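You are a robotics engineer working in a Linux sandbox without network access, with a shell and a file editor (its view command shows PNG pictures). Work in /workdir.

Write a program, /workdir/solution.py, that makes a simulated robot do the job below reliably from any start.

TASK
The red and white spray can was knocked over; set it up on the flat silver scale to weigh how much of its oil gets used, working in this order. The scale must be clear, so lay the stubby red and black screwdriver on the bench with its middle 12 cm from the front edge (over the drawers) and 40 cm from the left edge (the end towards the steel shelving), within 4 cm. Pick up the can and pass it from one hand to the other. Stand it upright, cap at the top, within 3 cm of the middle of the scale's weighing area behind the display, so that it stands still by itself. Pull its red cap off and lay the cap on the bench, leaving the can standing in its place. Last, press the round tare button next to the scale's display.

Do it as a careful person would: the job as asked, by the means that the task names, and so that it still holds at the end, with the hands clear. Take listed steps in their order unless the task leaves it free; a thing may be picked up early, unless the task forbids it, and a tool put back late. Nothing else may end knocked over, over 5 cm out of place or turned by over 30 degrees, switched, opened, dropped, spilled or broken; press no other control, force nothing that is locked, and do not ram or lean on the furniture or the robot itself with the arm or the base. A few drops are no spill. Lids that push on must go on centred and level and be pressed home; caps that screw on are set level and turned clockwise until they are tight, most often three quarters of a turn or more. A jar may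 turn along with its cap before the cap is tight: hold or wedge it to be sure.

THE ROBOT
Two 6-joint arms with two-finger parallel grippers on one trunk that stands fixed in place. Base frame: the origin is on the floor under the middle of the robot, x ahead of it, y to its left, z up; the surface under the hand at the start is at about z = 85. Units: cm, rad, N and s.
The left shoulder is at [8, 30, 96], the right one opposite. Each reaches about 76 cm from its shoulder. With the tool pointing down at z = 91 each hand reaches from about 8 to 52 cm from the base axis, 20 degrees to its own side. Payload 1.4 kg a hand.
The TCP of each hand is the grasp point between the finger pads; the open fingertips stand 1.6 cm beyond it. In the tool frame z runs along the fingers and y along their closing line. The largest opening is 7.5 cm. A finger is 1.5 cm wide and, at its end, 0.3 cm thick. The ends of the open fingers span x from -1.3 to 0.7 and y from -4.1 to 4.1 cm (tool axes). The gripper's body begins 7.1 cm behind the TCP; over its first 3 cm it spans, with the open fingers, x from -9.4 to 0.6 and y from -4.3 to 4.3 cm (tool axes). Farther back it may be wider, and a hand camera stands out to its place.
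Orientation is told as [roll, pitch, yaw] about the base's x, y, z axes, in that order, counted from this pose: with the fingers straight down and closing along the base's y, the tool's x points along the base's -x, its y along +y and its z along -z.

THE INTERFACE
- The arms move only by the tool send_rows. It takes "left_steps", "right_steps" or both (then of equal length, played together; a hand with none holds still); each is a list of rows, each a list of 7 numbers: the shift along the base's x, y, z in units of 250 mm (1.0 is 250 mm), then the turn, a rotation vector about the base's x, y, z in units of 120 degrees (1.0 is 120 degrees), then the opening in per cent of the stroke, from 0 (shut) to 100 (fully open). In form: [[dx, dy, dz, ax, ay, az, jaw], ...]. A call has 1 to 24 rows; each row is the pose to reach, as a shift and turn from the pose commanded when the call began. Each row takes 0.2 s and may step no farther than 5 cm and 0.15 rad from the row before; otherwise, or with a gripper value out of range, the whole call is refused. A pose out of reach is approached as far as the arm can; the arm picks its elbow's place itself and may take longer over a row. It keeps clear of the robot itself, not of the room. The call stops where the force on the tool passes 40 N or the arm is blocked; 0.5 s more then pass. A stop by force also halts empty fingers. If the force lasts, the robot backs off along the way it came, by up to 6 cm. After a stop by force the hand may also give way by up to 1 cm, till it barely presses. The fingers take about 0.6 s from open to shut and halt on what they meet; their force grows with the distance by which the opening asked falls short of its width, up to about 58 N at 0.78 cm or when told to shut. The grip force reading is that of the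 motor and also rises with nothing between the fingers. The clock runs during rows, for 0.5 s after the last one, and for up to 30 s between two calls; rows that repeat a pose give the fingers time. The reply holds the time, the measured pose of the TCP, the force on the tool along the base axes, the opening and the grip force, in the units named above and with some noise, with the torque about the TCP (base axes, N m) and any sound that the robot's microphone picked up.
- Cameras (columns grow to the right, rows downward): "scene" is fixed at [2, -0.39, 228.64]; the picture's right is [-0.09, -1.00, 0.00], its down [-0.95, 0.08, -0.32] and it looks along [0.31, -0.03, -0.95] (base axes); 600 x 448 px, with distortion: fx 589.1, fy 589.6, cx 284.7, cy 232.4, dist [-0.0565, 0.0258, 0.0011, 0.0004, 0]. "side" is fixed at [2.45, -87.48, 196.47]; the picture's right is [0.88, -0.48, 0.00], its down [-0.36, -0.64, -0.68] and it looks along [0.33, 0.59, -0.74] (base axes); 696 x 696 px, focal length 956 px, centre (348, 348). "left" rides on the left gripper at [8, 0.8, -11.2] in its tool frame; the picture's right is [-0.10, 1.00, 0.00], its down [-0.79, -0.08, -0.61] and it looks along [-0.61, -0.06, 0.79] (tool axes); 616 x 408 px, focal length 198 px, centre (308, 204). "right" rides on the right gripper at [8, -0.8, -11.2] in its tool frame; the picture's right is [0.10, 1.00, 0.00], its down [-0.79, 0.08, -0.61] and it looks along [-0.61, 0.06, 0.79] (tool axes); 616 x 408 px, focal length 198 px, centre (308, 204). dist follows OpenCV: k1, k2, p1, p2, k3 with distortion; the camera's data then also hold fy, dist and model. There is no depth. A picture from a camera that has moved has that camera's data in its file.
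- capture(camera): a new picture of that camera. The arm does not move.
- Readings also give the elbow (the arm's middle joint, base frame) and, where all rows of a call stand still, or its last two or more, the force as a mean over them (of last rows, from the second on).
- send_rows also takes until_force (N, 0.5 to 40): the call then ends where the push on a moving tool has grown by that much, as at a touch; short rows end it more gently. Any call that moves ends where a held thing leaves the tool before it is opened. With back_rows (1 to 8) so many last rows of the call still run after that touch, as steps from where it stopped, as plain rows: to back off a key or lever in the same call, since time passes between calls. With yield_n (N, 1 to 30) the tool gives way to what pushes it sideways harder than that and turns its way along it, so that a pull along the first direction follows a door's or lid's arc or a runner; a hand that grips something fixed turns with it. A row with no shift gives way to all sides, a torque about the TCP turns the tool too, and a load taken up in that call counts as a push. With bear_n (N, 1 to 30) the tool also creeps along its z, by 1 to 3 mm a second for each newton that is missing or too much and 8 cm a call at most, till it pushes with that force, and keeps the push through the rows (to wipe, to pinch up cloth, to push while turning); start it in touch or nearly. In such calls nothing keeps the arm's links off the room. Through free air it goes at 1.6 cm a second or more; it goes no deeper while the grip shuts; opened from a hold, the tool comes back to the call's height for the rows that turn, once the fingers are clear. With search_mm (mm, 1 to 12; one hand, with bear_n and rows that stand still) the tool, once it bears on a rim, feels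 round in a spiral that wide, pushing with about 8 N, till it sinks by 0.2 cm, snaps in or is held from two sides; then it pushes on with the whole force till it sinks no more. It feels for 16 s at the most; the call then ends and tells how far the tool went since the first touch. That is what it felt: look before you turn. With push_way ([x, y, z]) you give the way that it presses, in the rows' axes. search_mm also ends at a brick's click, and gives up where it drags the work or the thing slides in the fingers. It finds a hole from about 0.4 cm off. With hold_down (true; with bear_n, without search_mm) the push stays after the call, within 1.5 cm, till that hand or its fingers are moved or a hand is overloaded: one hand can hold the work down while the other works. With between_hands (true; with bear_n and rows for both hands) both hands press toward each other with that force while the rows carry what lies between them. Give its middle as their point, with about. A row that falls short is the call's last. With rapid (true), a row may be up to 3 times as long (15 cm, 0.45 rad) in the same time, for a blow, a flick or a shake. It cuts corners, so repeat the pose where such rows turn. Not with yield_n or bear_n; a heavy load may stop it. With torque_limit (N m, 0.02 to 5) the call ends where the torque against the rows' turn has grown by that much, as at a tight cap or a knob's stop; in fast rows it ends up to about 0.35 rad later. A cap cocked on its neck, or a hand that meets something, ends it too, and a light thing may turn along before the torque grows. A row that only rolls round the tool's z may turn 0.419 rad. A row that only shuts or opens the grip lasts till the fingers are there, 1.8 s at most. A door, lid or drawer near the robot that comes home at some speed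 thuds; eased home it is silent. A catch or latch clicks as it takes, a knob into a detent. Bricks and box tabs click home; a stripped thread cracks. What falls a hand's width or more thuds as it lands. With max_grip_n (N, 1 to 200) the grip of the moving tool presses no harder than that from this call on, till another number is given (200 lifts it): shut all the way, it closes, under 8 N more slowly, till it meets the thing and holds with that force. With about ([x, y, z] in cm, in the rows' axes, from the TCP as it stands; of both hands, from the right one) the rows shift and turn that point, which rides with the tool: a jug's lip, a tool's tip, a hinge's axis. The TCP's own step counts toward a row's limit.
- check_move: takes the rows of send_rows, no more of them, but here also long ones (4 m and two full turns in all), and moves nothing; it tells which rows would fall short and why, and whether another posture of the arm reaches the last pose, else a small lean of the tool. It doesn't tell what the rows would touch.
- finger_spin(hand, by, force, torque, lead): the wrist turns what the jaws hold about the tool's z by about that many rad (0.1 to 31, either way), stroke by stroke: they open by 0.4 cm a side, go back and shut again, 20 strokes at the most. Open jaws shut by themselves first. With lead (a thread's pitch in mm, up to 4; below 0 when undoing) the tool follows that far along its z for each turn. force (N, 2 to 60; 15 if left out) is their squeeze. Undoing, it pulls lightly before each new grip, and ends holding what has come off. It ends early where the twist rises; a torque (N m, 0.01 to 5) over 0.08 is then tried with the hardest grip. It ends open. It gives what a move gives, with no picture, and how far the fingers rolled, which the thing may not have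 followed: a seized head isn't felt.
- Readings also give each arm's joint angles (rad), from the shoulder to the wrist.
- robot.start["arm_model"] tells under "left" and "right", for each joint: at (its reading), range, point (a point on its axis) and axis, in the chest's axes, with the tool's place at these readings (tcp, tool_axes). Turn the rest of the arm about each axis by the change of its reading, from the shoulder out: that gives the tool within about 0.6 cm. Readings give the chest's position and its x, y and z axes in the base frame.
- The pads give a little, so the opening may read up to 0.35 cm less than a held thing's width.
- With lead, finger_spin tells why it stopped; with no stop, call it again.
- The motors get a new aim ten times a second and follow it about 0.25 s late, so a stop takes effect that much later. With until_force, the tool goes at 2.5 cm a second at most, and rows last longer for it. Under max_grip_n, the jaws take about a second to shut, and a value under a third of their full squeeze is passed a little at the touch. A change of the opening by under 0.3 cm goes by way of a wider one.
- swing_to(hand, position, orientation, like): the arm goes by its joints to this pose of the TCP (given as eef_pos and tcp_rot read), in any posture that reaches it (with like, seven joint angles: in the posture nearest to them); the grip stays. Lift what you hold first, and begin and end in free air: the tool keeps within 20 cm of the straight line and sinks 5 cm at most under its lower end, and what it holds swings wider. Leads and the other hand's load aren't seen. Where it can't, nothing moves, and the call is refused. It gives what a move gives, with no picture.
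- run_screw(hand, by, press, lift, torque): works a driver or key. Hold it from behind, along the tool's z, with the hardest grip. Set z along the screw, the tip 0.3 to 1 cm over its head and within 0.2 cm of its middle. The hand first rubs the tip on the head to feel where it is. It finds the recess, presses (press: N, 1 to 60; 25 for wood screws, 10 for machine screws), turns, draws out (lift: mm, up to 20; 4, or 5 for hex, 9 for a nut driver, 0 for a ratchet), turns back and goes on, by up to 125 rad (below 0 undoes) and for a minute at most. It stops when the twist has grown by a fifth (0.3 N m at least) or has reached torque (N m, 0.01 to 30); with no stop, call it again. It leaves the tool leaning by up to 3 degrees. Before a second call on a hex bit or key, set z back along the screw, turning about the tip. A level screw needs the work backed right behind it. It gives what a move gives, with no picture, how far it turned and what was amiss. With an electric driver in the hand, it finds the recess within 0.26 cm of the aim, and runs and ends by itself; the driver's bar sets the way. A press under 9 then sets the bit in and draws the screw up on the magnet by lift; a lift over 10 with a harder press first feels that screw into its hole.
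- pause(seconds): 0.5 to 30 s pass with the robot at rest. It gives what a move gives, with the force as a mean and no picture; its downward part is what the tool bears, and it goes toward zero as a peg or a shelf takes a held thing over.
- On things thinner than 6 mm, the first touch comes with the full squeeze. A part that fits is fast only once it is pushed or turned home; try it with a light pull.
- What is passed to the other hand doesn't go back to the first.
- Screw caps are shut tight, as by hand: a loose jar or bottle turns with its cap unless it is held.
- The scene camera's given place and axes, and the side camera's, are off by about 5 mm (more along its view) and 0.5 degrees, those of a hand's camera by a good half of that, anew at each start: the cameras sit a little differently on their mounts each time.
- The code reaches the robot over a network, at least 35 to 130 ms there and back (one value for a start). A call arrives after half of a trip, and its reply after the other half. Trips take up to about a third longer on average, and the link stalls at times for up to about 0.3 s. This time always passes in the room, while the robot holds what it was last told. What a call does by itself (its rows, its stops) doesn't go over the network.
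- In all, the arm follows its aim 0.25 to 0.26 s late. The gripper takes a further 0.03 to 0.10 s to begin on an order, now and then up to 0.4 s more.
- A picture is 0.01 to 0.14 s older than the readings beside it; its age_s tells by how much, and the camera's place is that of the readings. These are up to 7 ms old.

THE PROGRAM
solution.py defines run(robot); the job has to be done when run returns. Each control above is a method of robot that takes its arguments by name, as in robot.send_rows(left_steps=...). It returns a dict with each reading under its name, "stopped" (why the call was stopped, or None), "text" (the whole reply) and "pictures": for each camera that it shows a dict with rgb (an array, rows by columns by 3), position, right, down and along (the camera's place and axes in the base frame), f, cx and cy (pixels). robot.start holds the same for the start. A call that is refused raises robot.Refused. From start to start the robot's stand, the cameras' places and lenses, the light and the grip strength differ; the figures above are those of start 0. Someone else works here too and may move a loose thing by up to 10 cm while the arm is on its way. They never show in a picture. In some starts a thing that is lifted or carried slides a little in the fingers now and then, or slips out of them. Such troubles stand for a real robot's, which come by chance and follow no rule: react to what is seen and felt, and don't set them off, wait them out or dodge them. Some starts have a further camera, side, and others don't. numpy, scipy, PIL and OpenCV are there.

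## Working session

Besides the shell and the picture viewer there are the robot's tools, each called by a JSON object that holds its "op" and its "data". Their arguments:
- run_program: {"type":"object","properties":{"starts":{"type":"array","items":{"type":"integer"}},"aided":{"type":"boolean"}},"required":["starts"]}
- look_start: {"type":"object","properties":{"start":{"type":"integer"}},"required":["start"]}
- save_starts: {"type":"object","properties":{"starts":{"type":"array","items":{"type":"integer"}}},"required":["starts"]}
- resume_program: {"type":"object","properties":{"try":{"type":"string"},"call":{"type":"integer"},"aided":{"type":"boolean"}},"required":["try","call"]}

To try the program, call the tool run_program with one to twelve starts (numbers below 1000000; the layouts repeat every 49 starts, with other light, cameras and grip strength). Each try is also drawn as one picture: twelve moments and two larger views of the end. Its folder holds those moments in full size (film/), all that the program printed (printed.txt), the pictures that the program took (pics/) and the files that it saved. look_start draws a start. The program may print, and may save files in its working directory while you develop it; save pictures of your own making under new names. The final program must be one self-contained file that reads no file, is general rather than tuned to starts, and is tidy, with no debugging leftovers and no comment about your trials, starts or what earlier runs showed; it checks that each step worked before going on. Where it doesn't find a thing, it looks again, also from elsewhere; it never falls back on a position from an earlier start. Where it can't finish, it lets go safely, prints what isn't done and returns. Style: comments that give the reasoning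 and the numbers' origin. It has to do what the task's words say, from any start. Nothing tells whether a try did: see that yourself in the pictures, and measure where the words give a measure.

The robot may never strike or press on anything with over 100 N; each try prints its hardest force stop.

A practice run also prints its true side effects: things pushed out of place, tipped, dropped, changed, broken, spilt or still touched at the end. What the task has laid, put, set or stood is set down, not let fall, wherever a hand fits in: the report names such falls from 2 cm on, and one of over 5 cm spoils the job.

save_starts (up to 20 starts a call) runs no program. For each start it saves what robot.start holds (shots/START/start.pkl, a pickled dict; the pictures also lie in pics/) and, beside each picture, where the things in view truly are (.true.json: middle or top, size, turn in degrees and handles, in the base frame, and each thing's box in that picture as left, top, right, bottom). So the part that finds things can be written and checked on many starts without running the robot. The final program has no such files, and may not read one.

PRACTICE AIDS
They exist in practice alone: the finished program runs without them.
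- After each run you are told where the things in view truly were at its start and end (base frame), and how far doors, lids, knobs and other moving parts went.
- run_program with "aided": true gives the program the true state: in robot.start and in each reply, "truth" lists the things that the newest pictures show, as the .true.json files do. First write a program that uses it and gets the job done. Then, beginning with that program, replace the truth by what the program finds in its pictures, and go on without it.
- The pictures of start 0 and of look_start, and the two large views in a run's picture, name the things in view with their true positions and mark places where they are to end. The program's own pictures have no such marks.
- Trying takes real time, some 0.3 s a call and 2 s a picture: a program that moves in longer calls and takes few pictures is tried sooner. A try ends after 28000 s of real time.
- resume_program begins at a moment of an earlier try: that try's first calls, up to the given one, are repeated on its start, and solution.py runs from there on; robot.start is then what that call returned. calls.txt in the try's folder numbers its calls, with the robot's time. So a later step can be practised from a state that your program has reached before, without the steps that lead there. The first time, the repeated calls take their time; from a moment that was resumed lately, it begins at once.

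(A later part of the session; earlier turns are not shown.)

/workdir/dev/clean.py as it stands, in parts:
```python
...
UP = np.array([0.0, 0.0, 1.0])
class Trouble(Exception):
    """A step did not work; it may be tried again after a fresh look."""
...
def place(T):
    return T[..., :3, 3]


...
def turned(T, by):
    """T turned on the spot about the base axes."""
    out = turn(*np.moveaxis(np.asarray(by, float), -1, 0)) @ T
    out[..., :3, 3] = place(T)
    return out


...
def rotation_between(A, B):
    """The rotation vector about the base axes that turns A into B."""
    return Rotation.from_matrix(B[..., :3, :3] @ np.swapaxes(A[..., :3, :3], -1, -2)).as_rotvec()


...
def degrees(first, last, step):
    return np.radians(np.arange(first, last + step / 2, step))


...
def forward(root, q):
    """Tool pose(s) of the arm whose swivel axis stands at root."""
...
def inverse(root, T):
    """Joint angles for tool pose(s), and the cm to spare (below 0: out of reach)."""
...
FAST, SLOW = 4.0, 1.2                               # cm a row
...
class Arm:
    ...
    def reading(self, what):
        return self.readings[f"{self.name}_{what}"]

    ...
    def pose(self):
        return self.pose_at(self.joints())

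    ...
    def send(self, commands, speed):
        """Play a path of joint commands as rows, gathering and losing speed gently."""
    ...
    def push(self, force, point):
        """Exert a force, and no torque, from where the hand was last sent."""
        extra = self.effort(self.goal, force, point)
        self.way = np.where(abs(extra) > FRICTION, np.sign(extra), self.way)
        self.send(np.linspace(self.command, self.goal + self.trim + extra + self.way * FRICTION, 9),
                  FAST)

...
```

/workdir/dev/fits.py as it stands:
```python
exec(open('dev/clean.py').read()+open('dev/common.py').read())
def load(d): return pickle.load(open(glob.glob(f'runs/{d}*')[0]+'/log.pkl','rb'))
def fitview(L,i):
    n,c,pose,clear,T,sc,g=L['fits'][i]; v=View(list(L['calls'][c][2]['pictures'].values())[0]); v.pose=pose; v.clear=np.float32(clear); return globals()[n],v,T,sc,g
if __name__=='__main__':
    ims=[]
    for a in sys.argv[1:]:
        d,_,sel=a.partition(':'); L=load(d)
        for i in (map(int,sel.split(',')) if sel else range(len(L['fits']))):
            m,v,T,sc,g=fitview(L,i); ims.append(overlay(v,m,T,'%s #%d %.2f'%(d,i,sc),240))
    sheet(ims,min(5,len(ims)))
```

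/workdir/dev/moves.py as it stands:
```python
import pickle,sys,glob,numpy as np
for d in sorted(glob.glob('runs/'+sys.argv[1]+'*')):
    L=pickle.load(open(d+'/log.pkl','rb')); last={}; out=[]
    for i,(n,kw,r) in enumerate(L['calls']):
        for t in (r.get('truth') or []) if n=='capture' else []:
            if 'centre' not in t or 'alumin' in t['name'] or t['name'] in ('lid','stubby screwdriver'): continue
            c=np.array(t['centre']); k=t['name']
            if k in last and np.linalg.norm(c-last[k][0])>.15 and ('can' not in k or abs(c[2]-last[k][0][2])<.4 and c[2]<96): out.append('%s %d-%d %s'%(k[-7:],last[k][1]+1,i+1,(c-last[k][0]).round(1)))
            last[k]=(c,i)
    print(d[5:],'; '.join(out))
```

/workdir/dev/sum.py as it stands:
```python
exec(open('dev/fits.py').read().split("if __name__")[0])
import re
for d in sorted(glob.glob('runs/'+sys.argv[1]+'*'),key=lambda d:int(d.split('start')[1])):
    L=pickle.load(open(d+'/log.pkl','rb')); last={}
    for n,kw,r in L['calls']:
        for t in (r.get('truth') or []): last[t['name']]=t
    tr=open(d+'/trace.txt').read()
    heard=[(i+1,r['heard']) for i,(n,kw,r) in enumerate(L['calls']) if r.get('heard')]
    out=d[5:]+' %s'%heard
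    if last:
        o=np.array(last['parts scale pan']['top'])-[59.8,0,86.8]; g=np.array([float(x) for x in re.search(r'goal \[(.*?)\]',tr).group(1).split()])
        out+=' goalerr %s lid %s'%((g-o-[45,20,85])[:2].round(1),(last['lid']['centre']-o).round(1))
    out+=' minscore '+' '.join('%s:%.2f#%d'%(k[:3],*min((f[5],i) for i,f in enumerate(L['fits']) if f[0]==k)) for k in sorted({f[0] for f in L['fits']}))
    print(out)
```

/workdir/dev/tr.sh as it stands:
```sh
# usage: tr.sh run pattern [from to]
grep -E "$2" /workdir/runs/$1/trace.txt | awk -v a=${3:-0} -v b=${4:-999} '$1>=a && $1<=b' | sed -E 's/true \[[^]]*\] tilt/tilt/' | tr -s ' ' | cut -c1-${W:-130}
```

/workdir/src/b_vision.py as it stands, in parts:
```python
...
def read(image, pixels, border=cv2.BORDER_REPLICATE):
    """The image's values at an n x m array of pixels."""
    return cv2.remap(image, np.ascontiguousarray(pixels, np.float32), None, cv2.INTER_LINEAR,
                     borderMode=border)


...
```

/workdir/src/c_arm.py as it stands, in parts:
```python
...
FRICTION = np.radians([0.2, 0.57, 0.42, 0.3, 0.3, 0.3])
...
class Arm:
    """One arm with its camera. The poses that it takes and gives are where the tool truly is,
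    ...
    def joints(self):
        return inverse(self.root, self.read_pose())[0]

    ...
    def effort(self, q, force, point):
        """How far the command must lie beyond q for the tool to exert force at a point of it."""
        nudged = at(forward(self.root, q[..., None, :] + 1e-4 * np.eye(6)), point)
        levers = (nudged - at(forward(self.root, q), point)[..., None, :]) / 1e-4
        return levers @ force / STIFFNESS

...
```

{"op": "run_program", "data": {"starts": [1,5,6,7,8,9], "aided": true}}

```text
start 1: the program ran to its end; ended at 264 s after 142 calls; force stops 0; side effects: none; picture: runs/014_start1/film.png
truly, at the start (base frame, cm): stubby screwdriver middle [62.8, -5.0, 88.4], turned -90.0 degrees; loading bench top [68.5, -7.5, 85.0], turned -90.0 degrees; penetrating oil can middle [64.4, -37.6, 88.3], turned -150.0 degrees; parts scale pan top [64.8, -5.0, 86.8], turned -90.0 degrees; parts scale tare button middle [54.4, -10.5, 86.9], slid to -0.0 (shut 0.0, open 0.2); oilstone middle [51.2, -38.2, 86.2], turned -1.0 degrees; sponge middle [60.0, 35.0, 86.6]; tape measure middle [59.0, -20.0, 88.3], turned -90.0 degrees; clamp drawer middle [55.1, -36.0, 72.1], slid to 0.0 (shut 0.0, open 38.0); tool drawer middle [55.1, 21.0, 72.1], slid to 0.0 (shut 0.0, open 38.0); job card middle [70.5, -31.0, 85.1], turned -86.0 degrees; lid middle [67.9, -43.9, 88.3], turned -150.0 degrees; aluminium offcut middle [69.2, 47.0, 86.1], turned -90.0 degrees; parts scale middle [63.0, -5.0, 85.9], turned -90.0 degrees; aluminium offcut middle [71.0, 43.9, 85.8], turned -90.0 degrees; scrap tin middle [71.0, 46.0, 88.0], turned -90.0 degrees
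truly, at the end (base frame, cm): stubby screwdriver middle [50.0, 15.8, 86.6], turned -63.0 degrees; loading bench top [68.5, -7.5, 85.0], turned -90.0 degrees; penetrating oil can middle [65.6, -5.4, 94.9], turned 44.0 degrees; parts scale pan top [64.8, -5.0, 86.8], turned -90.0 degrees; parts scale tare button middle [54.4, -10.5, 86.9], slid to -0.0 (shut 0.0, open 0.2); oilstone middle [51.2, -38.2, 86.2], turned -1.0 degrees; lid middle [55.1, -49.3, 87.3], turned -58.0 degrees; sponge middle [60.0, 35.0, 86.6]; tape measure middle [59.0, -20.0, 88.3], turned -90.0 degrees; clamp drawer middle [55.1, -36.0, 72.1], slid to 0.0 (shut 0.0, open 38.0); aluminium offcut middle [69.2, 47.0, 86.1], turned -90.0 degrees; inspection stamp middle [71.0, -46.5, 88.5], turned -148.0 degrees; ink pad middle [67.5, -56.0, 85.6], turned -93.0 degrees; job card middle [70.5, -31.0, 85.1], turned -86.0 degrees; scrap tin middle [71.0, 46.0, 88.0], turned -90.0 degrees
truly, parts that move: parts scale tare button slides from 0 (shut) to 2 (open) mm: -0 at the start, -0 to 2 on the way, -0 at the end; clamp drawer slides from 0 (shut) to 380 (open) mm: 0 at the start, 0 to 0 on the way, 0 at the end; tool drawer slides from 0 (shut) to 380 (open) mm: 0 at the start, 0 to 0 on the way, 0 at the end; chuck lever turns from 0 (shut) to 100 (open) degrees: 90.3 at the start, 90.3 to 90.3 on the way, 90.3 at the end; right chuck jaw slides from 0 (shut) to 10 (open) mm: 7.9 at the start, 7.9 to 7.9 on the way, 7.9 at the end; left chuck jaw slides from 0 (shut) to 10 (open) mm: 7.9 at the start, 7.9 to 7.9 on the way, 7.9 at the end; rear chuck jaw slides from 0 (shut) to 10 (open) mm: 7.9 at the start, 7.9 to 7.9 on the way, 7.9 at the end
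The job is done.

start 5: the program ran to its end; ended at 252 s after 139 calls; force stops 0; side effects: none; picture: runs/014_start5/film.png
truly, at the start (base frame, cm): stubby screwdriver middle [57.8, 0.0, 88.4], turned -90.0 degrees; loading bench top [63.5, -2.5, 85.0], turned -90.0 degrees; penetrating oil can middle [59.4, -32.6, 88.3], turned -150.0 degrees; parts scale pan top [59.8, 0.0, 86.8], turned -90.0 degrees; parts scale tare button middle [49.4, -5.5, 86.9], slid to -0.0 (shut 0.0, open 0.2); oilstone middle [46.2, -33.2, 86.2], turned -1.0 degrees; sponge middle [55.0, 40.0, 86.6]; tool drawer middle [50.1, 26.0, 72.1], slid to 0.0 (shut 0.0, open 38.0); clamp drawer middle [50.1, -31.0, 72.1], slid to 0.0 (shut 0.0, open 38.0); tape measure middle [54.0, -15.0, 88.3], turned -90.0 degrees; chuck lever middle [63.9, 15.1, 89.6], turned to 90.3 degrees (shut 0.0, open 100.0); aluminium offcut middle [66.0, 48.9, 85.8], turned -90.0 degrees; left chuck jaw middle [71.8, 24.8, 91.1], slid to 0.79 (shut 0.0, open 1.0); aluminium offcut middle [64.2, 52.0, 86.1], turned -90.0 degrees; scrap tin middle [66.0, 51.0, 88.0], turned -90.0 degrees; lid middle [62.9, -38.9, 88.3], turned -150.0 degrees
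truly, at the end (base frame, cm): stubby screwdriver middle [43.9, 20.7, 86.6], turned -58.0 degrees; loading bench top [63.5, -2.5, 85.0], turned -90.0 degrees; penetrating oil can middle [60.3, -0.5, 94.9], turned 64.0 degrees; parts scale pan top [59.8, 0.0, 86.8], turned -90.0 degrees; parts scale tare button middle [49.4, -5.5, 86.9], slid to -0.0 (shut 0.0, open 0.2); oilstone middle [46.2, -33.2, 86.2], turned -1.0 degrees; sponge middle [55.0, 40.0, 86.6]; lid middle [50.6, -57.4, 87.3], turned -66.0 degrees; tape measure middle [54.0, -15.0, 88.3], turned -90.0 degrees; ink pad middle [62.5, -51.0, 85.6], turned -93.0 degrees; clamp drawer middle [50.1, -31.0, 72.1], slid to 0.0 (shut 0.0, open 38.0); inspection stamp middle [66.0, -41.5, 88.5], turned -148.0 degrees; aluminium offcut middle [64.2, 52.0, 86.1], turned -90.0 degrees; tool drawer middle [50.1, 26.0, 72.1], slid to 0.0 (shut 0.0, open 38.0); scrap tin middle [66.0, 51.0, 88.0], turned -90.0 degrees; aluminium offcut middle [66.0, 48.9, 85.8], turned -90.0 degrees
truly, parts that move: parts scale tare button slides from 0 (shut) to 2 (open) mm: -0 at the start, -0 to 2 on the way, -0 at the end; tool drawer slides from 0 (shut) to 380 (open) mm: 0 at the start, 0 to 0 on the way, 0 at the end; clamp drawer slides from 0 (shut) to 380 (open) mm: 0 at the start, 0 to 0 on the way, 0 at the end; chuck lever turns from 0 (shut) to 100 (open) degrees: 90.3 at the start, 90.3 to 90.3 on the way, 90.3 at the end; left chuck jaw slides from 0 (shut) to 10 (open) mm: 7.9 at the start, 7.9 to 7.9 on the way, 7.9 at the end; right chuck jaw slides from 0 (shut) to 10 (open) mm: 7.9 at the start, 7.9 to 7.9 on the way, 7.9 at the end; rear chuck jaw slides from 0 (shut) to 10 (open) mm: 7.9 at the start, 7.9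 to 7.9 on the way, 7.9 at the end
The job is done.

start 6: the program ran to its end; ended at 273 s after 147 calls; force stops 0; side effects: none; picture: runs/014_start6/film.png
truly, at the start (base frame, cm): stubby screwdriver middle [62.8, -5.0, 88.4], turned -90.0 degrees; loading bench top [68.5, -7.5, 85.0], turned -90.0 degrees; penetrating oil can middle [64.4, -37.6, 88.3], turned -150.0 degrees; parts scale pan top [64.8, -5.0, 86.8], turned -90.0 degrees; parts scale tare button middle [54.4, -10.5, 86.9], slid to -0.0 (shut 0.0, open 0.2); oilstone middle [51.2, -38.2, 86.2], turned -1.0 degrees; sponge middle [60.0, 35.0, 86.6]; tape measure middle [59.0, -20.0, 88.3], turned -90.0 degrees; clamp drawer middle [55.1, -36.0, 72.1], slid to 0.0 (shut 0.0, open 38.0); tool drawer middle [55.1, 21.0, 72.1], slid to 0.0 (shut 0.0, open 38.0); job card middle [70.5, -31.0, 85.1], turned -86.0 degrees; lid middle [67.9, -43.9, 88.3], turned -150.0 degrees; aluminium offcut middle [69.2, 47.0, 86.1], turned -90.0 degrees; parts scale middle [63.0, -5.0, 85.9], turned -90.0 degrees; scrap tin middle [71.0, 46.0, 88.0], turned -90.0 degrees; inspection stamp middle [71.0, -46.5, 88.5], turned -148.0 degrees
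truly, at the end (base frame, cm): stubby screwdriver middle [49.1, 15.8, 86.6], turned -55.0 degrees; loading bench top [68.5, -7.5, 85.0], turned -90.0 degrees; penetrating oil can middle [65.3, -5.2, 94.9], turned 39.0 degrees; parts scale pan top [64.8, -5.0, 86.8], turned -90.0 degrees; parts scale tare button middle [54.4, -10.5, 86.9], slid to -0.0 (shut 0.0, open 0.2); oilstone middle [51.2, -38.2, 86.2], turned -1.0 degrees; lid middle [47.4, -23.3, 87.3], turned 33.0 degrees; sponge middle [60.0, 35.0, 86.6]; tape measure middle [59.0, -20.0, 88.3], turned -90.0 degrees; clamp drawer middle [55.1, -36.0, 72.1], slid to 0.0 (shut 0.0, open 38.0); aluminium offcut middle [69.2, 47.0, 86.1], turned -90.0 degrees; inspection stamp middle [71.0, -46.5, 88.5], turned -148.0 degrees; ink pad middle [67.5, -56.0, 85.6], turned -93.0 degrees; scrap tin middle [71.0, 46.0, 88.0], turned -90.0 degrees; tool drawer middle [55.1, 21.0, 72.1], slid to 0.0 (shut 0.0, open 38.0)
truly, parts that move: parts scale tare button slides from 0 (shut) to 2 (open) mm: -0 at the start, -0 to 2 on the way, -0 at the end; clamp drawer slides from 0 (shut) to 380 (open) mm: 0 at the start, 0 to 0 on the way, 0 at the end; tool drawer slides from 0 (shut) to 380 (open) mm: 0 at the start, 0 to 0 on the way, 0 at the end; chuck lever turns from 0 (shut) to 100 (open) degrees: 90.3 at the start, 90.3 to 90.3 on the way, 90.3 at the end; right chuck jaw slides from 0 (shut) to 10 (open) mm: 7.9 at the start, 7.9 to 7.9 on the way, 7.9 at the end; left chuck jaw slides from 0 (shut) to 10 (open) mm: 7.9 at the start, 7.9 to 7.9 on the way, 7.9 at the end; rear chuck jaw slides from 0 (shut) to 10 (open) mm: 7.9 at the start, 7.9 to 7.9 on the way, 7.9 at the end
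While laying the screwdriver in its place: the screwdriver is not where it was.
The job is done.

start 7: the program ran to its end; ended at 1129 s after 491 calls; force stops 1, the hardest at 40 N; side effects: tape measure was pushed out of place; picture: runs/014_start7/film.png
truly, at the start (base frame, cm): stubby screwdriver middle [57.8, -10.0, 88.4], turned -90.0 degrees; loading bench top [63.5, -12.5, 85.0], turned -90.0 degrees; penetrating oil can middle [59.4, -42.6, 88.3], turned -150.0 degrees; parts scale pan top [59.8, -10.0, 86.8], turned -90.0 degrees; parts scale tare button middle [49.4, -15.5, 86.9], slid to -0.0 (shut 0.0, open 0.2); oilstone middle [46.2, -43.2, 86.2], turned -1.0 degrees; tape measure middle [54.0, -25.0, 88.3], turned -90.0 degrees; sponge middle [55.0, 30.0, 86.6]; clamp drawer middle [50.1, -41.0, 72.1], slid to 0.0 (shut 0.0, open 38.0); tool drawer middle [50.1, 16.0, 72.1], slid to 0.0 (shut 0.0, open 38.0); job card middle [65.5, -36.0, 85.1], turned -86.0 degrees; parts scale middle [58.0, -10.0, 85.9], turned -90.0 degrees; aluminium offcut middle [64.2, 42.0, 86.1], turned -90.0 degrees; scrap tin middle [66.0, 41.0, 88.0], turned -90.0 degrees; lid middle [62.9, -48.9, 88.3], turned -150.0 degrees; aluminium offcut middle [67.8, 42.1, 85.9], turned -90.0 degrees
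truly, at the end (base frame, cm): stubby screwdriver middle [43.9, 9.7, 86.6], turned -67.0 degrees; loading bench top [63.5, -12.5, 85.0], turned -90.0 degrees; penetrating oil can middle [62.2, -9.4, 94.9], turned 114.0 degrees; parts scale pan top [59.8, -10.1, 86.8], turned -90.0 degrees; parts scale tare button middle [49.4, -15.5, 86.9], slid to -0.0 (shut 0.0, open 0.2); tape measure middle [41.1, -35.5, 88.3], turned -137.0 degrees; oilstone middle [46.2, -43.2, 86.2], turned -1.0 degrees; sponge middle [55.0, 30.0, 86.6]; clamp drawer middle [50.1, -41.0, 72.1], slid to 0.0 (shut 0.0, open 38.0); job card middle [65.5, -36.0, 85.1], turned -86.0 degrees; aluminium offcut middle [64.2, 42.0, 86.1], turned -90.0 degrees; inspection stamp middle [66.0, -51.5, 88.5], turned -148.0 degrees; scrap tin middle [66.0, 41.0, 88.0], turned -90.0 degrees; ink pad middle [62.5, -61.0, 85.6], turned -93.0 degrees; aluminium offcut middle [67.8, 42.1, 85.9], turned -90.0 degrees; parts scale middle [58.0, -10.1, 85.9], turned -90.0 degrees
truly, parts that move: parts scale tare button slides from 0 (shut) to 2 (open) mm: -0 at the start, -0 to -0 on the way, -0 at the end; clamp drawer slides from 0 (shut) to 380 (open) mm: 0 at the start, 0 to 0 on the way, 0 at the end; tool drawer slides from 0 (shut) to 380 (open) mm: 0 at the start, 0 to 0 on the way, 0 at the end; chuck lever turns from 0 (shut) to 100 (open) degrees: 90.3 at the start, 90.3 to 90.3 on the way, 90.3 at the end; right chuck jaw slides from 0 (shut) to 10 (open) mm: 7.9 at the start, 7.9 to 7.9 on the way, 7.9 at the end; left chuck jaw slides from 0 (shut) to 10 (open) mm: 7.9 at the start, 7.9 to 7.9 on the way, 7.9 at the end; rear chuck jaw slides from 0 (shut) to 10 (open) mm: 7.9 at the start, 7.9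 to 7.9 on the way, 7.9 at the end
While laying the screwdriver in its place: the screwdriver slipped out of the left hand.
While backing off, the left hand stopped: stopped in row 1 (left hand): the held thing left the tool; the commanded pose is now the measured one.
While pulling the cap off: the left hand stopped: stopped in row 2 (left hand): the arm was blocked; the commanded pose is now the measured one.
While pulling the cap off: the right hand is held up by something.
While pulling the cap off: the right hand is held up by something.
While pulling the cap off: the right hand is held up by something.
While pulling the cap off: the right hand is held up by something.
While pulling the cap off: the right hand is held up by something.
While pulling the cap off: the right hand is held up by something.
While pulling the cap off: the right hand is held up by something.
While backing off, the right hand stopped: stopped in row 6 (right hand): the force on the tool passed its limit at 40 N (the readings are from after the stop); the commanded pose is now the measured one.
While pulling the cap off: the left hand stopped: stopped in row 2 (left hand): the arm was blocked; the commanded pose is now the measured one.
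While pulling the cap off: the right hand is held up by something.
While pulling the cap off: the right hand is held up by something.
Not done: pulling the cap off; laying the cap on the bench; checking that the screwdriver is still in its place; checking that the can is still in its place; pressing the tare button.

start 8: the program ran to its end; ended at 385 s after 204 calls; force stops 0; side effects: none; picture: runs/014_start8/film.png
truly, at the start (base frame, cm): stubby screwdriver middle [52.8, -5.0, 88.4], turned -90.0 degrees; loading bench top [58.5, -7.5, 85.0], turned -90.0 degrees; penetrating oil can middle [54.4, -37.6, 88.3], turned -150.0 degrees; parts scale pan top [54.8, -5.0, 86.8], turned -90.0 degrees; parts scale tare button middle [44.4, -10.5, 86.9], slid to -0.0 (shut 0.0, open 0.2); oilstone middle [41.2, -38.2, 86.2], turned -1.0 degrees; sponge middle [50.0, 35.0, 86.6]; tape measure middle [49.0, -20.0, 88.3], turned -90.0 degrees; clamp drawer middle [45.1, -36.0, 72.1], slid to 0.0 (shut 0.0, open 38.0); tool drawer middle [45.1, 21.0, 72.1], slid to 0.0 (shut 0.0, open 38.0); job card middle [60.5, -31.0, 85.1], turned -86.0 degrees; lid middle [57.9, -43.9, 88.3], turned -150.0 degrees; aluminium offcut middle [59.2, 47.0, 86.1], turned -90.0 degrees; inspection stamp middle [61.0, -46.5, 88.5], turned -148.0 degrees; scrap tin middle [61.0, 46.0, 88.0], turned -90.0 degrees; chuck lever middle [58.9, 10.1, 89.6], turned to 90.3 degrees (shut 0.0, open 100.0)
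truly, at the end (base frame, cm): stubby screwdriver middle [40.0, 14.8, 86.4], turned -60.0 degrees; loading bench top [58.5, -7.5, 85.0], turned -90.0 degrees; penetrating oil can middle [54.6, -5.6, 94.9], turned 63.0 degrees; parts scale pan top [54.8, -5.0, 86.8], turned -90.0 degrees; parts scale tare button middle [44.4, -10.5, 86.9], slid to -0.0 (shut 0.0, open 0.2); oilstone middle [41.2, -38.2, 86.2], turned -1.0 degrees; lid middle [43.3, -50.4, 87.3], turned 23.0 degrees; sponge middle [50.0, 35.0, 86.6]; tape measure middle [49.0, -20.0, 88.3], turned -90.0 degrees; aluminium offcut middle [59.2, 47.0, 86.1], turned -90.0 degrees; inspection stamp middle [61.0, -46.5, 88.5], turned -148.0 degrees; scrap tin middle [61.0, 46.0, 88.0], turned -90.0 degrees; clamp drawer middle [45.1, -36.0, 72.1], slid to 0.0 (shut 0.0, open 38.0); ink pad middle [57.5, -56.0, 85.6], turned -93.0 degrees; job card middle [60.5, -31.0, 85.1], turned -86.0 degrees; aluminium offcut middle [62.8, 47.1, 85.9], turned -90.0 degrees
truly, parts that move: parts scale tare button slides from 0 (shut) to 2 (open) mm: -0 at the start, -0 to 2 on the way, -0 at the end; clamp drawer slides from 0 (shut) to 380 (open) mm: 0 at the start, 0 to 0 on the way, 0 at the end; tool drawer slides from 0 (shut) to 380 (open) mm: 0 at the start, 0 to 0 on the way, 0 at the end; chuck lever turns from 0 (shut) to 100 (open) degrees: 90.3 at the start, 90.3 to 90.3 on the way, 90.3 at the end; right chuck jaw slides from 0 (shut) to 10 (open) mm: 7.9 at the start, 7.9 to 7.9 on the way, 7.9 at the end; left chuck jaw slides from 0 (shut) to 10 (open) mm: 7.9 at the start, 7.9 to 7.9 on the way, 7.9 at the end; rear chuck jaw slides from 0 (shut) to 10 (open) mm: 7.9 at the start, 7.9 to 7.9 on the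 way, 7.9 at the end
While laying the screwdriver in its place: the screwdriver is not where it was.
While laying the screwdriver in its place: the screwdriver is not where it was.
While laying the screwdriver in its place: the screwdriver is not where it was.
While laying the screwdriver in its place: the screwdriver is not where it was.
While laying the screwdriver in its place: the screwdriver doesn't lie in its place.
The job is done.

start 9: the program ran to its end; ended at 279 s after 154 calls; force stops 0; side effects: none; picture: runs/014_start9/film.png
truly, at the start (base frame, cm): stubby screwdriver middle [57.8, -5.0, 88.4], turned -90.0 degrees; loading bench top [63.5, -7.5, 85.0], turned -90.0 degrees; penetrating oil can middle [59.4, -37.6, 88.3], turned -150.0 degrees; parts scale pan top [59.8, -5.0, 86.8], turned -90.0 degrees; parts scale tare button middle [49.4, -10.5, 86.9], slid to -0.0 (shut 0.0, open 0.2); oilstone middle [46.2, -38.2, 86.2], turned -1.0 degrees; sponge middle [55.0, 35.0, 86.6]; tape measure middle [54.0, -20.0, 88.3], turned -90.0 degrees; clamp drawer middle [50.1, -36.0, 72.1], slid to 0.0 (shut 0.0, open 38.0); tool drawer middle [50.1, 21.0, 72.1], slid to 0.0 (shut 0.0, open 38.0); job card middle [65.5, -31.0, 85.1], turned -86.0 degrees; lid middle [62.9, -43.9, 88.3], turned -150.0 degrees; aluminium offcut middle [64.2, 47.0, 86.1], turned -90.0 degrees; scrap tin middle [66.0, 46.0, 88.0], turned -90.0 degrees; parts scale middle [58.0, -5.0, 85.9], turned -90.0 degrees; inspection stamp middle [66.0, -46.5, 88.5], turned -148.0 degrees
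truly, at the end (base frame, cm): stubby screwdriver middle [44.6, 14.5, 86.6], turned 13.0 degrees; loading bench top [63.5, -7.5, 85.0], turned -90.0 degrees; penetrating oil can middle [59.5, -4.5, 94.9], turned 43.0 degrees; parts scale pan top [59.8, -5.0, 86.8], turned -90.0 degrees; parts scale tare button middle [49.4, -10.5, 86.9], slid to -0.0 (shut 0.0, open 0.2); oilstone middle [46.2, -38.2, 86.2], turned -1.0 degrees; lid middle [49.1, -49.7, 87.3], turned -56.0 degrees; sponge middle [55.0, 35.0, 86.6]; tape measure middle [54.0, -20.0, 88.3], turned -90.0 degrees; clamp drawer middle [50.1, -36.0, 72.1], slid to 0.0 (shut 0.0, open 38.0); aluminium offcut middle [64.2, 47.0, 86.1], turned -90.0 degrees; inspection stamp middle [66.0, -46.5, 88.5], turned -148.0 degrees; scrap tin middle [66.0, 46.0, 88.0], turned -90.0 degrees; ink pad middle [62.5, -56.0, 85.6], turned -93.0 degrees; job card middle [65.5, -31.0, 85.1], turned -86.0 degrees; aluminium offcut middle [67.8, 47.1, 85.9], turned -90.0 degrees
truly, parts that move: parts scale tare button slides from 0 (shut) to 2 (open) mm: -0 at the start, -0 to 1.3 on the way, -0 at the end; clamp drawer slides from 0 (shut) to 380 (open) mm: 0 at the start, 0 to 0 on the way, 0 at the end; tool drawer slides from 0 (shut) to 380 (open) mm: 0 at the start, 0 to 0 on the way, 0 at the end; chuck lever turns from 0 (shut) to 100 (open) degrees: 90.3 at the start, 90.3 to 90.3 on the way, 90.3 at the end; right chuck jaw slides from 0 (shut) to 10 (open) mm: 7.9 at the start, 7.9 to 7.9 on the way, 7.9 at the end; left chuck jaw slides from 0 (shut) to 10 (open) mm: 7.9 at the start, 7.9 to 7.9 on the way, 7.9 at the end; rear chuck jaw slides from 0 (shut) to 10 (open) mm: 7.9 at the start, 7.9 to 7.9 on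 the way, 7.9 at the end
While laying the screwdriver in its place: the left hand stopped: stopped in row 19 (left hand): the held thing left the tool; the commanded pose is now the measured one.
The job is done.
```

```bash
cd /workdir; python dev/sum.py 014; python dev/moves.py 014 | cut -c1-400; W=150 sh dev/tr.sh 014_start7 '.' 22 33 | grep -v look; echo ...; n=$(grep -m1 '= pull_cap' runs/014_start7/trace.txt | awk '{print $1}'); W=150 sh dev/tr.sh 014_start7 '.' $((n-12)) $((n+42)) | grep -vE 'rival|move '
```

```text
014_start1 [(112, 'pop'), (139, 'click')] goalerr [-0.3  1.1] lid [ 50.1 -44.3  87.3] minscore CAN:0.39#17 CAP:0.78#29 DRI:0.54#7 OPE:0.63#31 SCA:0.48#32
014_start5 [(109, 'pop'), (136, 'click')] goalerr [-0.4  0.1] lid [ 50.6 -57.4  87.3] minscore CAN:0.41#17 CAP:0.73#28 DRI:0.55#5 OPE:0.60#31 SCA:0.49#32
014_start6 [(117, 'pop'), (144, 'click')] goalerr [-0.5  0.8] lid [ 42.4 -18.3  87.3] minscore CAN:0.49#21 CAP:0.78#34 DRI:0.49#12 OPE:0.61#36 SCA:0.46#37
014_start7 [] goalerr [-0.3 -0.1] lid [ 62.2   0.7 102.1] minscore CAN:0.49#55 DRI:0.47#10 SCA:0.50#2
014_start8 [(174, 'pop'), (201, 'click')] goalerr [-0.2 -0.2] lid [ 48.3 -45.4  87.3] minscore CAN:0.50#43 CAP:0.76#53 DRI:0.40#22 OPE:0.61#57 SCA:0.48#58
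014_start9 [(123, 'pop'), (151, 'click')] goalerr [ 0.  -0.5] lid [ 49.1 -44.7  87.3] minscore CAN:0.48#23 CAP:0.79#34 DRI:0.50#13 OPE:0.65#37 SCA:0.49#38
014_start1 
014_start5 
014_start6 
014_start7 oil can 116-140 [ 0.2 -0.1  0. ]; measure 116-140 [-8.6 -8.8  0. ]; oil can 155-165 [ 0.5 -0.4  0. ]; measure 155-165 [-3.5 -1.4  0. ]; oil can 172-177 [0.2 0.  0. ]; oil can 180-191 [ 0.4 -0.7  0. ]; oil can 198-206 [0.2 0.1 0. ]; oil can 209-220 [ 0.7 -0.1  0. ]; oil can 262-272 [ 0.3 -0.7  0. ]; measure 262-272 [-0.8 -0.3  0. ]; oil can 291-302 [ 0.2 -0.5  0. ]; oil can 309-314 [0.2 
014_start8 
014_start9 oil can 109-114 [0.2 0.1 0. ]
 22 l jaws 6.4 6.39 0.0 [ 45.3 -0.1 103. ] az-36 p50
 23 l travel [56.8 -3.6 93. ] az-73 p33 err [-0.33 0.08 -0.08] [-0.2 0. 0.5] sp3.1 w 6.39
 24 .rival 0.42 [57.7 -4.6 88.5] az-77 p-0
 24 FIT#7 screwdriver 0.56 [58. -5.4 88.1] az-78 p2 moved [ 1.03 -0.21 -0.09] tilt 0 est-true [ 1.16 -0.08 -0.49]
 25 l .move [57.3 -5. 91. ] az-73 p33 err [ 0.12 -0.08 -0.06] [ 0.1 0.2 -0.3] sp3.5 w 6.39
 25 l settle [57.3 -5. 91. ] az-73 p33 err [ 0.12 -0.08 -0.06] [ 0.1 0.2 -0.3] sp3.5 w 6.39
 26 l .move [57.9 -6.8 88.4] az-73 p33 err [-0.09 -0.01 -0.09] [ 0.2 -0.1 0.1] sp3.0 w 6.39
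 26 l settle [57.9 -6.8 88.4] az-73 p33 err [-0.09 -0.01 -0.09] [ 0.2 -0.1 0.1] sp3.0 w 6.39
 27 l jaws 0.0 3.92 53.2 [57.9 -6.8 88.6] az-72 p32
 28 l .move [57.2 -4.6 91.8] az-72 p32 err [0.15 0.01 0.25] [-0.1 -0.3 0.2] sp3.6 w 0.0
 28 TROUBLE the screwdriver slipped out of the left hand
 28 ===== recover
 29 TEXT ['stopped in row 1 (left hand): the held thing left the tool; the commanded pose is now the measured one']
 29 TROUBLE the left hand stopped: stopped in row 1 (left hand): the held thing left the tool; the commanded pose is now the measured one
 29 ===== get_bearings
 29 ===== clear_scale
 30 l travel [ 31. 40. 105.] az20 p60 err [-0.08 0.08 -0.08] [-0.1 -0.1 -0.3] sp4.2 w 0.0
 31 FIT#8 scale 0.55 [58.2 -9.7 86.8] az0 p-90 moved [0. 0.01 0. ] 
 31 FIT#9 can 0.73 [ 55.7 -35.3 88.3] az-60 p-0 search tilt 90 est-true [0.43 0.25 0. ]
 31 FIT#10 screwdriver 0.47 [55.7 -2.7 88.5] az-84 p-0 search tilt 22 est-true [0.33 0.24 0.1 ]
 32 l travel [ 45. 0.9 103. ] az-37 p50 err [-0.02 -0.05 0.09] [-0.1 0.3 0.1] sp6.2 w 0.0
 33 l jaws 7.5 7.47 0.1 [ 45. 0.9 103. ] az-37 p50
...
 91 l .look twist [ 0.84 -0.96 1.13 -1.22] n 14 off [-0.13 0.06 -0.16] mount [-0.27 -0.05 0.34]
 91 FIT#25 can 0.56 [42.3 -0.4 95.6] az33 p-53 moved [-0.1 -0.1 -0.09] tilt 37 est-true [ 0.56 -0.65 -0.81]
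 91 l tool in load [-0.1 0.1 11.2] az-0 p9
 92 l travel [ 60. -9.6 101. ] az-35 p9 err [ 0.23 0.21 -0.06] [0.1 0.5 0.3] sp7.2 w 6.49
 93 l .look twist [ 0.97 -0.85 1.25 -1.08] n 15 off [-0.13 0.06 -0.16] mount [-0.27 -0.05 0.34]
 93 FIT#26 can 0.56 [60.1 -9.4 89.5] az171 p-90 moved [ 0.02 -0.01 -0.07] tilt 2 est-true [ 0.47 -0.33 -0.49]
 93 l tool in load [-0.1 0. 11.3] az0 p10
 95 l settle [60. -9.6 99.3] az-35 p10 err [-0.1 -0. -0.01] [ 0.1 -0.2 0.2] sp7.5 w 6.49
 97 l push [0. 0. 0.1] at [59.77 -9.6 97.45] p11.4 F [-2.7, 2.8, 0.5] w 6.49
 99 l push [0. 0. 0.1] at [59.95 -9.64 97.49] p10.3 F [-0.5, 0.7, 2.2] w 6.49
 99 l set_down [60. -9.6 98.1] az-35 p10 err [ 0.56 -0.06 0.12] [ 0.3 -0. 0.1] sp7.8 w 6.49
100 l relax [60. -9.6 97.5] az-35 p10
101 l jaws 8.1 7.52 0.0 [60. -9.6 97.5] az-35 p10
103 l .look twist [ 1.06 -0.79 1.34 -1. ] n 16 off [-0.13 0.06 -0.16] mount [-0.27 -0.05 0.34]
103 FIT#27 can 0.74 [60.2 -9.7 86.4] az-58 p-90 moved [ 0.2 -0.02 -0.4 ] tilt 0 est-true [ 0.42 -0.08 -0.4 ]
103 ===== pull_cap
103 l jaws 7.5 7.52 0.0 [ 54. -5.5 101.5] az-35 p11
104 l travel [58. -1.4 99.2] az-75 p5 err [-0.1 -0.02 -0.01] [0.2 0.1 0.4] sp5.6 w 7.52
105 l .look twist [ 1.01 -0.78 1.33 -1.02] n 17 off [-0.13 0.06 -0.16] mount [-0.27 -0.05 0.34]
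105 FIT#28 can 0.68 [ 60.7 -10.2 86.5] az-124 p-90 moved [ 0.53 -0.54 -0.32] tilt 0 est-true [ 0.93 -0.59 -0.32]
108 l .look twist [ 1. -0.75 1.34 -1.02] n 18 off [-0.13 0.06 -0.16] mount [-0.27 -0.05 0.34]
108 FIT#29 can 0.62 [ 60.5 -10.3 86.4] az-109 p-90 moved [-0.27 -0.12 -0.06] tilt 0 est-true [ 0.66 -0.71 -0.38]
109 l settle [59.1 -5.4 97.3] az-75 p5 err [ 0.06 0.01 -0. ] [-0.1 -0.2 0.4] sp6.2 w 7.52
110 l settle [60.3 -9.5 95.2] az-75 p5 err [-0.18 0.02 -0.02] [ 0.1 -0.3 0.5] sp4.9 w 7.52
111 l jaws 0.0 6.53 53.3 [60.2 -9.6 95.4] az-75 p5
111 r jaws 7.5 7.51 0.1 [ 31. -40.2 105.2] az-20 p59
112 r travel [ 56.4 -15.2 108.4] az50 p25 err [-0.3 -0.36 -0.11] [ 0.2 -0.6 -0.5] sp8.4 w 7.51
113 r .look twist [-0. 1.45 0.79 -0.17] n 8 off [ 0.13 -0.06 -0.28] mount [0.38 0.03 0.07]
113 FIT#30 can 0.71 [59.8 -9.5 87.1] az147 p-90 moved [-0.67 0.81 0.7 ] tilt 0 est-true [-0.11 0.09 0.32]
116 r .look twist [-0.01 1.49 0.85 -0.16] n 9 off [ 0.13 -0.06 -0.28] mount [0.38 0.03 0.07]
116 FIT#31 can 0.71 [60. -9.4 87. ] az139 p-90 moved [ 0.18 0.16 -0.09] tilt 0 est-true [0.07 0.25 0.23]
119 r settle [ 57.6 -12.1 106.4] az50 p25 err [ 0.11 -0.07 0.01] [0.1 0.1 0.2] sp8.6 w 7.51
120 r settle [ 59.8 -9.5 103.2] az50 p25 err [ 0. 0.08 -0.21] [-0.2 0.3 0.1] sp8.2 w 7.51
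121 r jaws 0.0 6.46 53.1 [ 59.7 -9.8 103.3] az49 p25
122 l relax [60.2 -9.6 95.4] az-75 p5
123 r relax [ 59.8 -10. 103.3] az49 p25
124 l push [-0. -0. -5.] at [60.27 -9.45 95.14] p5.3 F [-2.9, 0.9, 5.5] w 6.53
125 r push [0. 0. 4.] at [ 59.83 -9.88 103.52] p24.9 F [-1.1, 0.0, -3.9] w 6.46
126 l push [-0. -0. -6.5] at [60.23 -9.49 95.09] p5.4 F [-0.5, 0.2, 8.5] w 6.53
127 r push [0. 0. 5.5] at [ 59.88 -9.93 103.61] p24.8 F [1.2, 1.0, -5.6] w 6.46
128 l push [-0. -0. -8.] at [60.21 -9.46 95.01] p5.4 F [0.5, -1.3, 9.0] w 6.53
129 r push [0. 0. 7.] at [ 59.87 -9.93 103.65] p24.7 F [-4.3, -1.1, -10.5] w 6.46
130 TEXT ['stops so far: 1', 'stopped in row 2 (left hand): the arm was blocked; the commanded pose is now the measured one']
130 TROUBLE the left hand stopped: stopped in row 2 (left hand): the arm was blocked; the commanded pose is now the measured one
130 ===== recover
131 TEXT ['stops so far: 1']
131 l relax [60.3 -9.5 95.4] az-75 p5
132 TEXT ['stops so far: 1']
132 l jaws 8.1 7.49 0.0 [60.3 -9.5 95.4] az-75 p5
133 TEXT ['stops so far: 1']
134 TEXT ['stops so far: 1']
134 l travel [ 31. 40. 105.] az20 p60 err [0.33 0.03 0.33] [ 0.1 0.5 -0.8] sp4.4 w 7.49
135 TEXT ['stops so far: 1']
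135 r relax [ 60.3 -10.1 103. ] az49 p26
136 TEXT ['stops so far: 1']
136 r jaws 8.1 7.49 0.1 [ 59. -10.7 96.5] az52 p35
137 TEXT ['stops so far: 1']
138 TEXT ['stops so far: 1']
138 r travel [ 31. -40. 105.] az-20 p60 err [ 4.18 -1.23 6.1 ] [-1.4 10.8 7.5] sp4.7 w 7.49
138 ===== get_bearings
138 ===== clear_scale
139 TEXT ['stops so far: 1']
139 l travel [ 34.9 14.8 103. ] az-28 p55 err [0.3 0.08 0.21] [-0.2 0.8 -0.1] sp6.7 w 7.49
139 l jaws 7.5 7.49 0.0 [ 34.8 15. 102.7] az-27 p56
140 l .look twist [ 0.95 -0.81 1.28 -1.08] n 19 off [-0.13 0.06 -0.16] mount [-0.27 -0.05 0.34]
140 FIT#32 screwdriver 0.56 [41.9 14.6 86.2] az-68 p-1 moved [-0.02 -0.02 -0.14] tilt 22 est-true [-0.2 0.48 -0.31]
140 ===== stand_can
141 TEXT ['stops so far: 1']
141 l travel [ 45.7 0.9 103. ] az-36 p50 err [ 0.22 -0.08 -0.02] [0.1 0.5 0.5] sp6.0 w 7.49
141 l jaws 7.5 7.49 0.1 [ 45.5 1. 102.9] az-36 p50
142 l .look twist [ 0.97 -0.78 1.27 -1.06] n 20 off [-0.13 0.06 -0.16] mount [-0.27 -0.05 0.34]
142 FIT#33 can 0.69 [60.3 -9.5 86.3] az-62 p-90 moved [ 0.15 0.09 -0.05] tilt 0 est-true [ 0.26 0.11 -0.45]
142 ===== pull_cap
142 l jaws 7.5 7.49 0.1 [ 45.5 1. 102.9] az-36 p50
143 TEXT ['stops so far: 1']
143 l travel [58.1 -1.3 99.2] az-75 p5 err [-0.18 -0.06 -0.01] [-0.1 0. 0.4] sp5.6 w 7.49
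144 l .look twist [ 0.94 -0.77 1.27 -1.07] n 21 off [-0.13 0.06 -0.16] mount [-0.27 -0.05 0.34]
144 FIT#34 can 0.66 [ 61. -10.1 86.4] az-60 p-90 moved [ 0.67 -0.62 -0.35] tilt 0 est-true [ 0.9 -0.46 -0.35]
145 TEXT ['stops so far: 1']
```

```bash
cd /workdir; cat > dev/t12.py <<'EOF'
exec(open('dev/fits.py').read().split("if __name__")[0])
L=load('014_start7')
print([k for k in L['calls'][129][2]], [k for k in L['start']])
for i in (127,128,129):
    n,kw,r=L['calls'][i]; rows=np.array(list(kw.values())[0]); print(i+1,list(kw),(rows[:,:3]*25).round(2).tolist(),(rows[-1,3:6]*120).round(1),r['clock'])
print(L['calls'][129][2]['text'])
class R: start=L['start']
for nm,fs in (('left',(-8,-9.5)),('right',(7,8.5,10))):
    a=Arm(R,nm,dict(L['start'])); a.readings=L['calls'][122][2]; q=a.joints()
    for f in fs:
        e=a.effort(q,f*UP,np.array([0,0,.5])); e+=np.sign(e)*FRICTION; A,B=forward(a.root,q),forward(a.root,q+e)
        print(nm,f,'dq',e.round(3),'dp %.2f'%np.linalg.norm(place(B)-place(A)),'rot %.3f'%np.linalg.norm(rotation_between(A,B)))
EOF
python dev/t12.py; for d in runs/01[34]*; do echo $d $(grep -E "r push" $d/trace.txt | awk '$6+0>3{print $6}' | tr -d ']' | tr '\n' ' '); done; W=150 sh dev/tr.sh 014_start7 'push|TROUB' 300 420 | tail -12
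```

```text
['stopped', 'text', 'clock', 'left_eef_pos', 'left_tcp_rot', 'left_wrist_force', 'left_torque', 'left_grip_width', 'left_gripper_force', 'left_joint angles', 'left_elbow', 'right_eef_pos', 'right_tcp_rot', 'right_wrist_force', 'right_torque', 'right_grip_width', 'right_gripper_force', 'right_joint angles', 'right_elbow', "left joints allow a turn about the tool's z of", 'chest position', 'chest axes', 'stops so far', 'stopped in row 2 (left hand)', 'truth', 'pictures'] ['stopped', 'text', 'clock', 'left_eef_pos', 'left_tcp_rot', 'left_wrist_force', 'left_torque', 'left_grip_width', 'left_gripper_force', 'left_joint angles', 'left_elbow', 'right_eef_pos', 'right_tcp_rot', 'right_wrist_force', 'right_torque', 'right_grip_width', 'right_gripper_force', 'right_joint angles', 'right_elbow', 'chest position', 'chest axes', 'truth', 'pictures', 'arm_model']
128 ['left_steps'] [[-0.5, 0.28, -1.51], [-0.5, 0.28, -1.51]] [1.2 2.5 0.2] 236.8
129 ['right_steps'] [[0.13, 0.12, 1.49], [0.13, 0.12, 1.49]] [ 0.7 -2.5  0.3] 237.8
130 ['left_steps'] [[-0.55, 0.3, -1.48], [-0.55, 0.3, -1.48]] [1.2 2.5 0.2] 239.3
clock: 239.3
left_eef_pos: [60.41, -9.59, 95.55]
left_tcp_rot: [0.183, -1.47, -1.494]
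left_wrist_force: [2.3, 0.5, 1.0]
left_torque: [-0.02, 0.06, -0.03]
left_grip_width: 6.53
left_gripper_force: 53.0
left_joint angles: [0.447, 1.002, 0.0, 1.112, -0.391, 0.712, -0.134]
left_elbow: [27.81, 19.52, 110.05]
right_eef_pos: [59.67, -9.91, 103.65]
right_tcp_rot: [-0.042, -1.157, 0.914]
right_wrist_force: [-1.2, -1.0, -0.4]
right_torque: [-0.03, -0.06, 0.01]
right_grip_width: 6.46
right_gripper_force: 52.9
right_joint angles: [0.216, 0.487, 0.0, 1.381, 0.209, 0.983, -0.316]
right_elbow: [20.06, -27.01, 119.28]
left joints allow a turn about the tool's z of: [1.92, -2.094]
chest position: [-0.01, 0.01, 95.99]
chest axes: [[1.0, 0.0, 0.0], [0.0, 1.0, 0.0], [0.0, 0.0, 1.0]]
stops so far: 1
stopped in row 2 (left hand): the arm was blocked; the commanded pose is now the measured one
left -8 dq [ 0.    0.07  0.05  0.15 -0.02 -0.01] dp 9.64 rot 0.280
left -9.5 dq [ 0.    0.09  0.06  0.18 -0.02 -0.01] dp 11.22 rot 0.328
right 7 dq [ 0.   -0.06 -0.04 -0.13 -0.03 -0.01] dp 7.80 rot 0.237
right 8.5 dq [ 0.   -0.07 -0.05 -0.15 -0.04 -0.01] dp 9.28 rot 0.282
right 10 dq [ 0.   -0.08 -0.06 -0.18 -0.05 -0.01] dp 10.77 rot 0.328
runs/013_start1
runs/013_start2 4. 5.5 7.
runs/013_start3 4. 5.5 7.
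runs/013_start5 4. 5.5 7.
runs/014_start1 4. 5.5
runs/014_start5 4. 5.5
runs/014_start6 4. 5.5
runs/014_start7 4. 5.5 7. 4. 5.5 7.
runs/014_start8 4. 5.5 7.
runs/014_start9 4.
318 TROUBLE the right hand is held up by something
349 TROUBLE the right hand is held up by something
357 TROUBLE the right hand stopped: stopped in row 6 (right hand): the force on the tool passed its limit at 40 N (the readings are from after the sto
388 l push [0. 0. 0.1] at [59.76 -9.57 97.3 ] p5.9 F [1.1, -0.9, 1.3] w 6.49
390 l push [0. 0. 0.1] at [60.01 -9.59 97.2 ] p5.1 F [-2.2, 1.7, 2.3] w 6.49
418 l push [-0. -0. -5.] at [59.97 -9.37 94.96] p5.3 F [-2.7, 1.9, 5.1] w 6.5
419 r push [0. 0. 4.] at [ 59.58 -9.49 103.46] p24.9 F [-2.8, -0.9, -6.3] w 6.46
420 l push [-0. -0. -6.5] at [59.96 -9.35 94.9 ] p5.4 F [-5.4, 2.4, 8.0] w 6.5
```

```bash
cd /workdir; cat > dev/exp_pull.py <<'EOF'

np.set_printoptions(precision=1, suppress=True, linewidth=220)
def run(robot):
    readings=dict(robot.start); arms=[]
    for name,root in (('left',ROOTS[0]),('right',ROOTS[1])):
        a=Arm.__new__(Arm); a.robot,a.name,a.readings=robot,name,readings; a.root=np.array(root); a.twist,a.offset=np.zeros(4),np.zeros(3)
        a.command=a.goal=np.array(CMD[name]); a.way,a.trim=np.zeros(6),np.zeros(6); a.jaw=0.; a.heard=''; a.load=None; arms.append(a)
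    H,P=arms; pt=np.array([0,0,.5]); z0=place(P.pose())[2]
    def say(t):
        print(t,'z%.2f'%(place(P.pose())[2]-z0),'F',H.reading('wrist_force')[2],P.reading('wrist_force')[2],np.degrees(rotation_between(forward(P.root,P.goal),P.pose())),H.heard+P.heard+str(readings.get('heard') or ''))
        if place(P.pose())[2]-z0>2.5: raise Trouble('off')
    def wrench(a,f,rot):
        e=a.effort(a.goal,f*UP,pt); q=inverse(a.root,turned(forward(a.root,a.goal),rot))[0]
        a.send(np.linspace(a.command,q+e+np.sign(e)*FRICTION,9),FAST)
    try: experiment(robot,H,P,pt,say,wrench)
    except Trouble as t: print(t)
EOF
cat > dev/mkexp.py <<'EOF'
exec(open('dev/fits.py').read().split("if __name__")[0])
L=load(sys.argv[1]); c=int(sys.argv[2])
class R: start=L['start']
cmd={}; roots=[]
for nm,i in (('left',c-3),('right',c-2)):
    a=Arm(R,nm,dict(L['start'])); a.readings=L['calls'][i][2]; cmd[nm]=a.joints().tolist(); roots.append(a.root.tolist())
open('solution.py','w').write(open('dev/clean.py').read()+f'\nCMD={cmd}\nROOTS={roots}\n'+open('dev/exp_pull.py').read()+sys.stdin.read())
EOF
python dev/mkexp.py 014_start7 123 <<'EOF'
def experiment(robot,H,P,pt,say,wrench):
    H.push(-6*UP,pt); say('h6')
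    for f in (5,6,7,7.5,8,8.5,9,9.5,10):
        P.push(f*UP,pt); say('p%s'%f)
        P.readings.update(robot.pause(seconds=1.5)); say('  pause')
EOF
```

```text
(no output)
```

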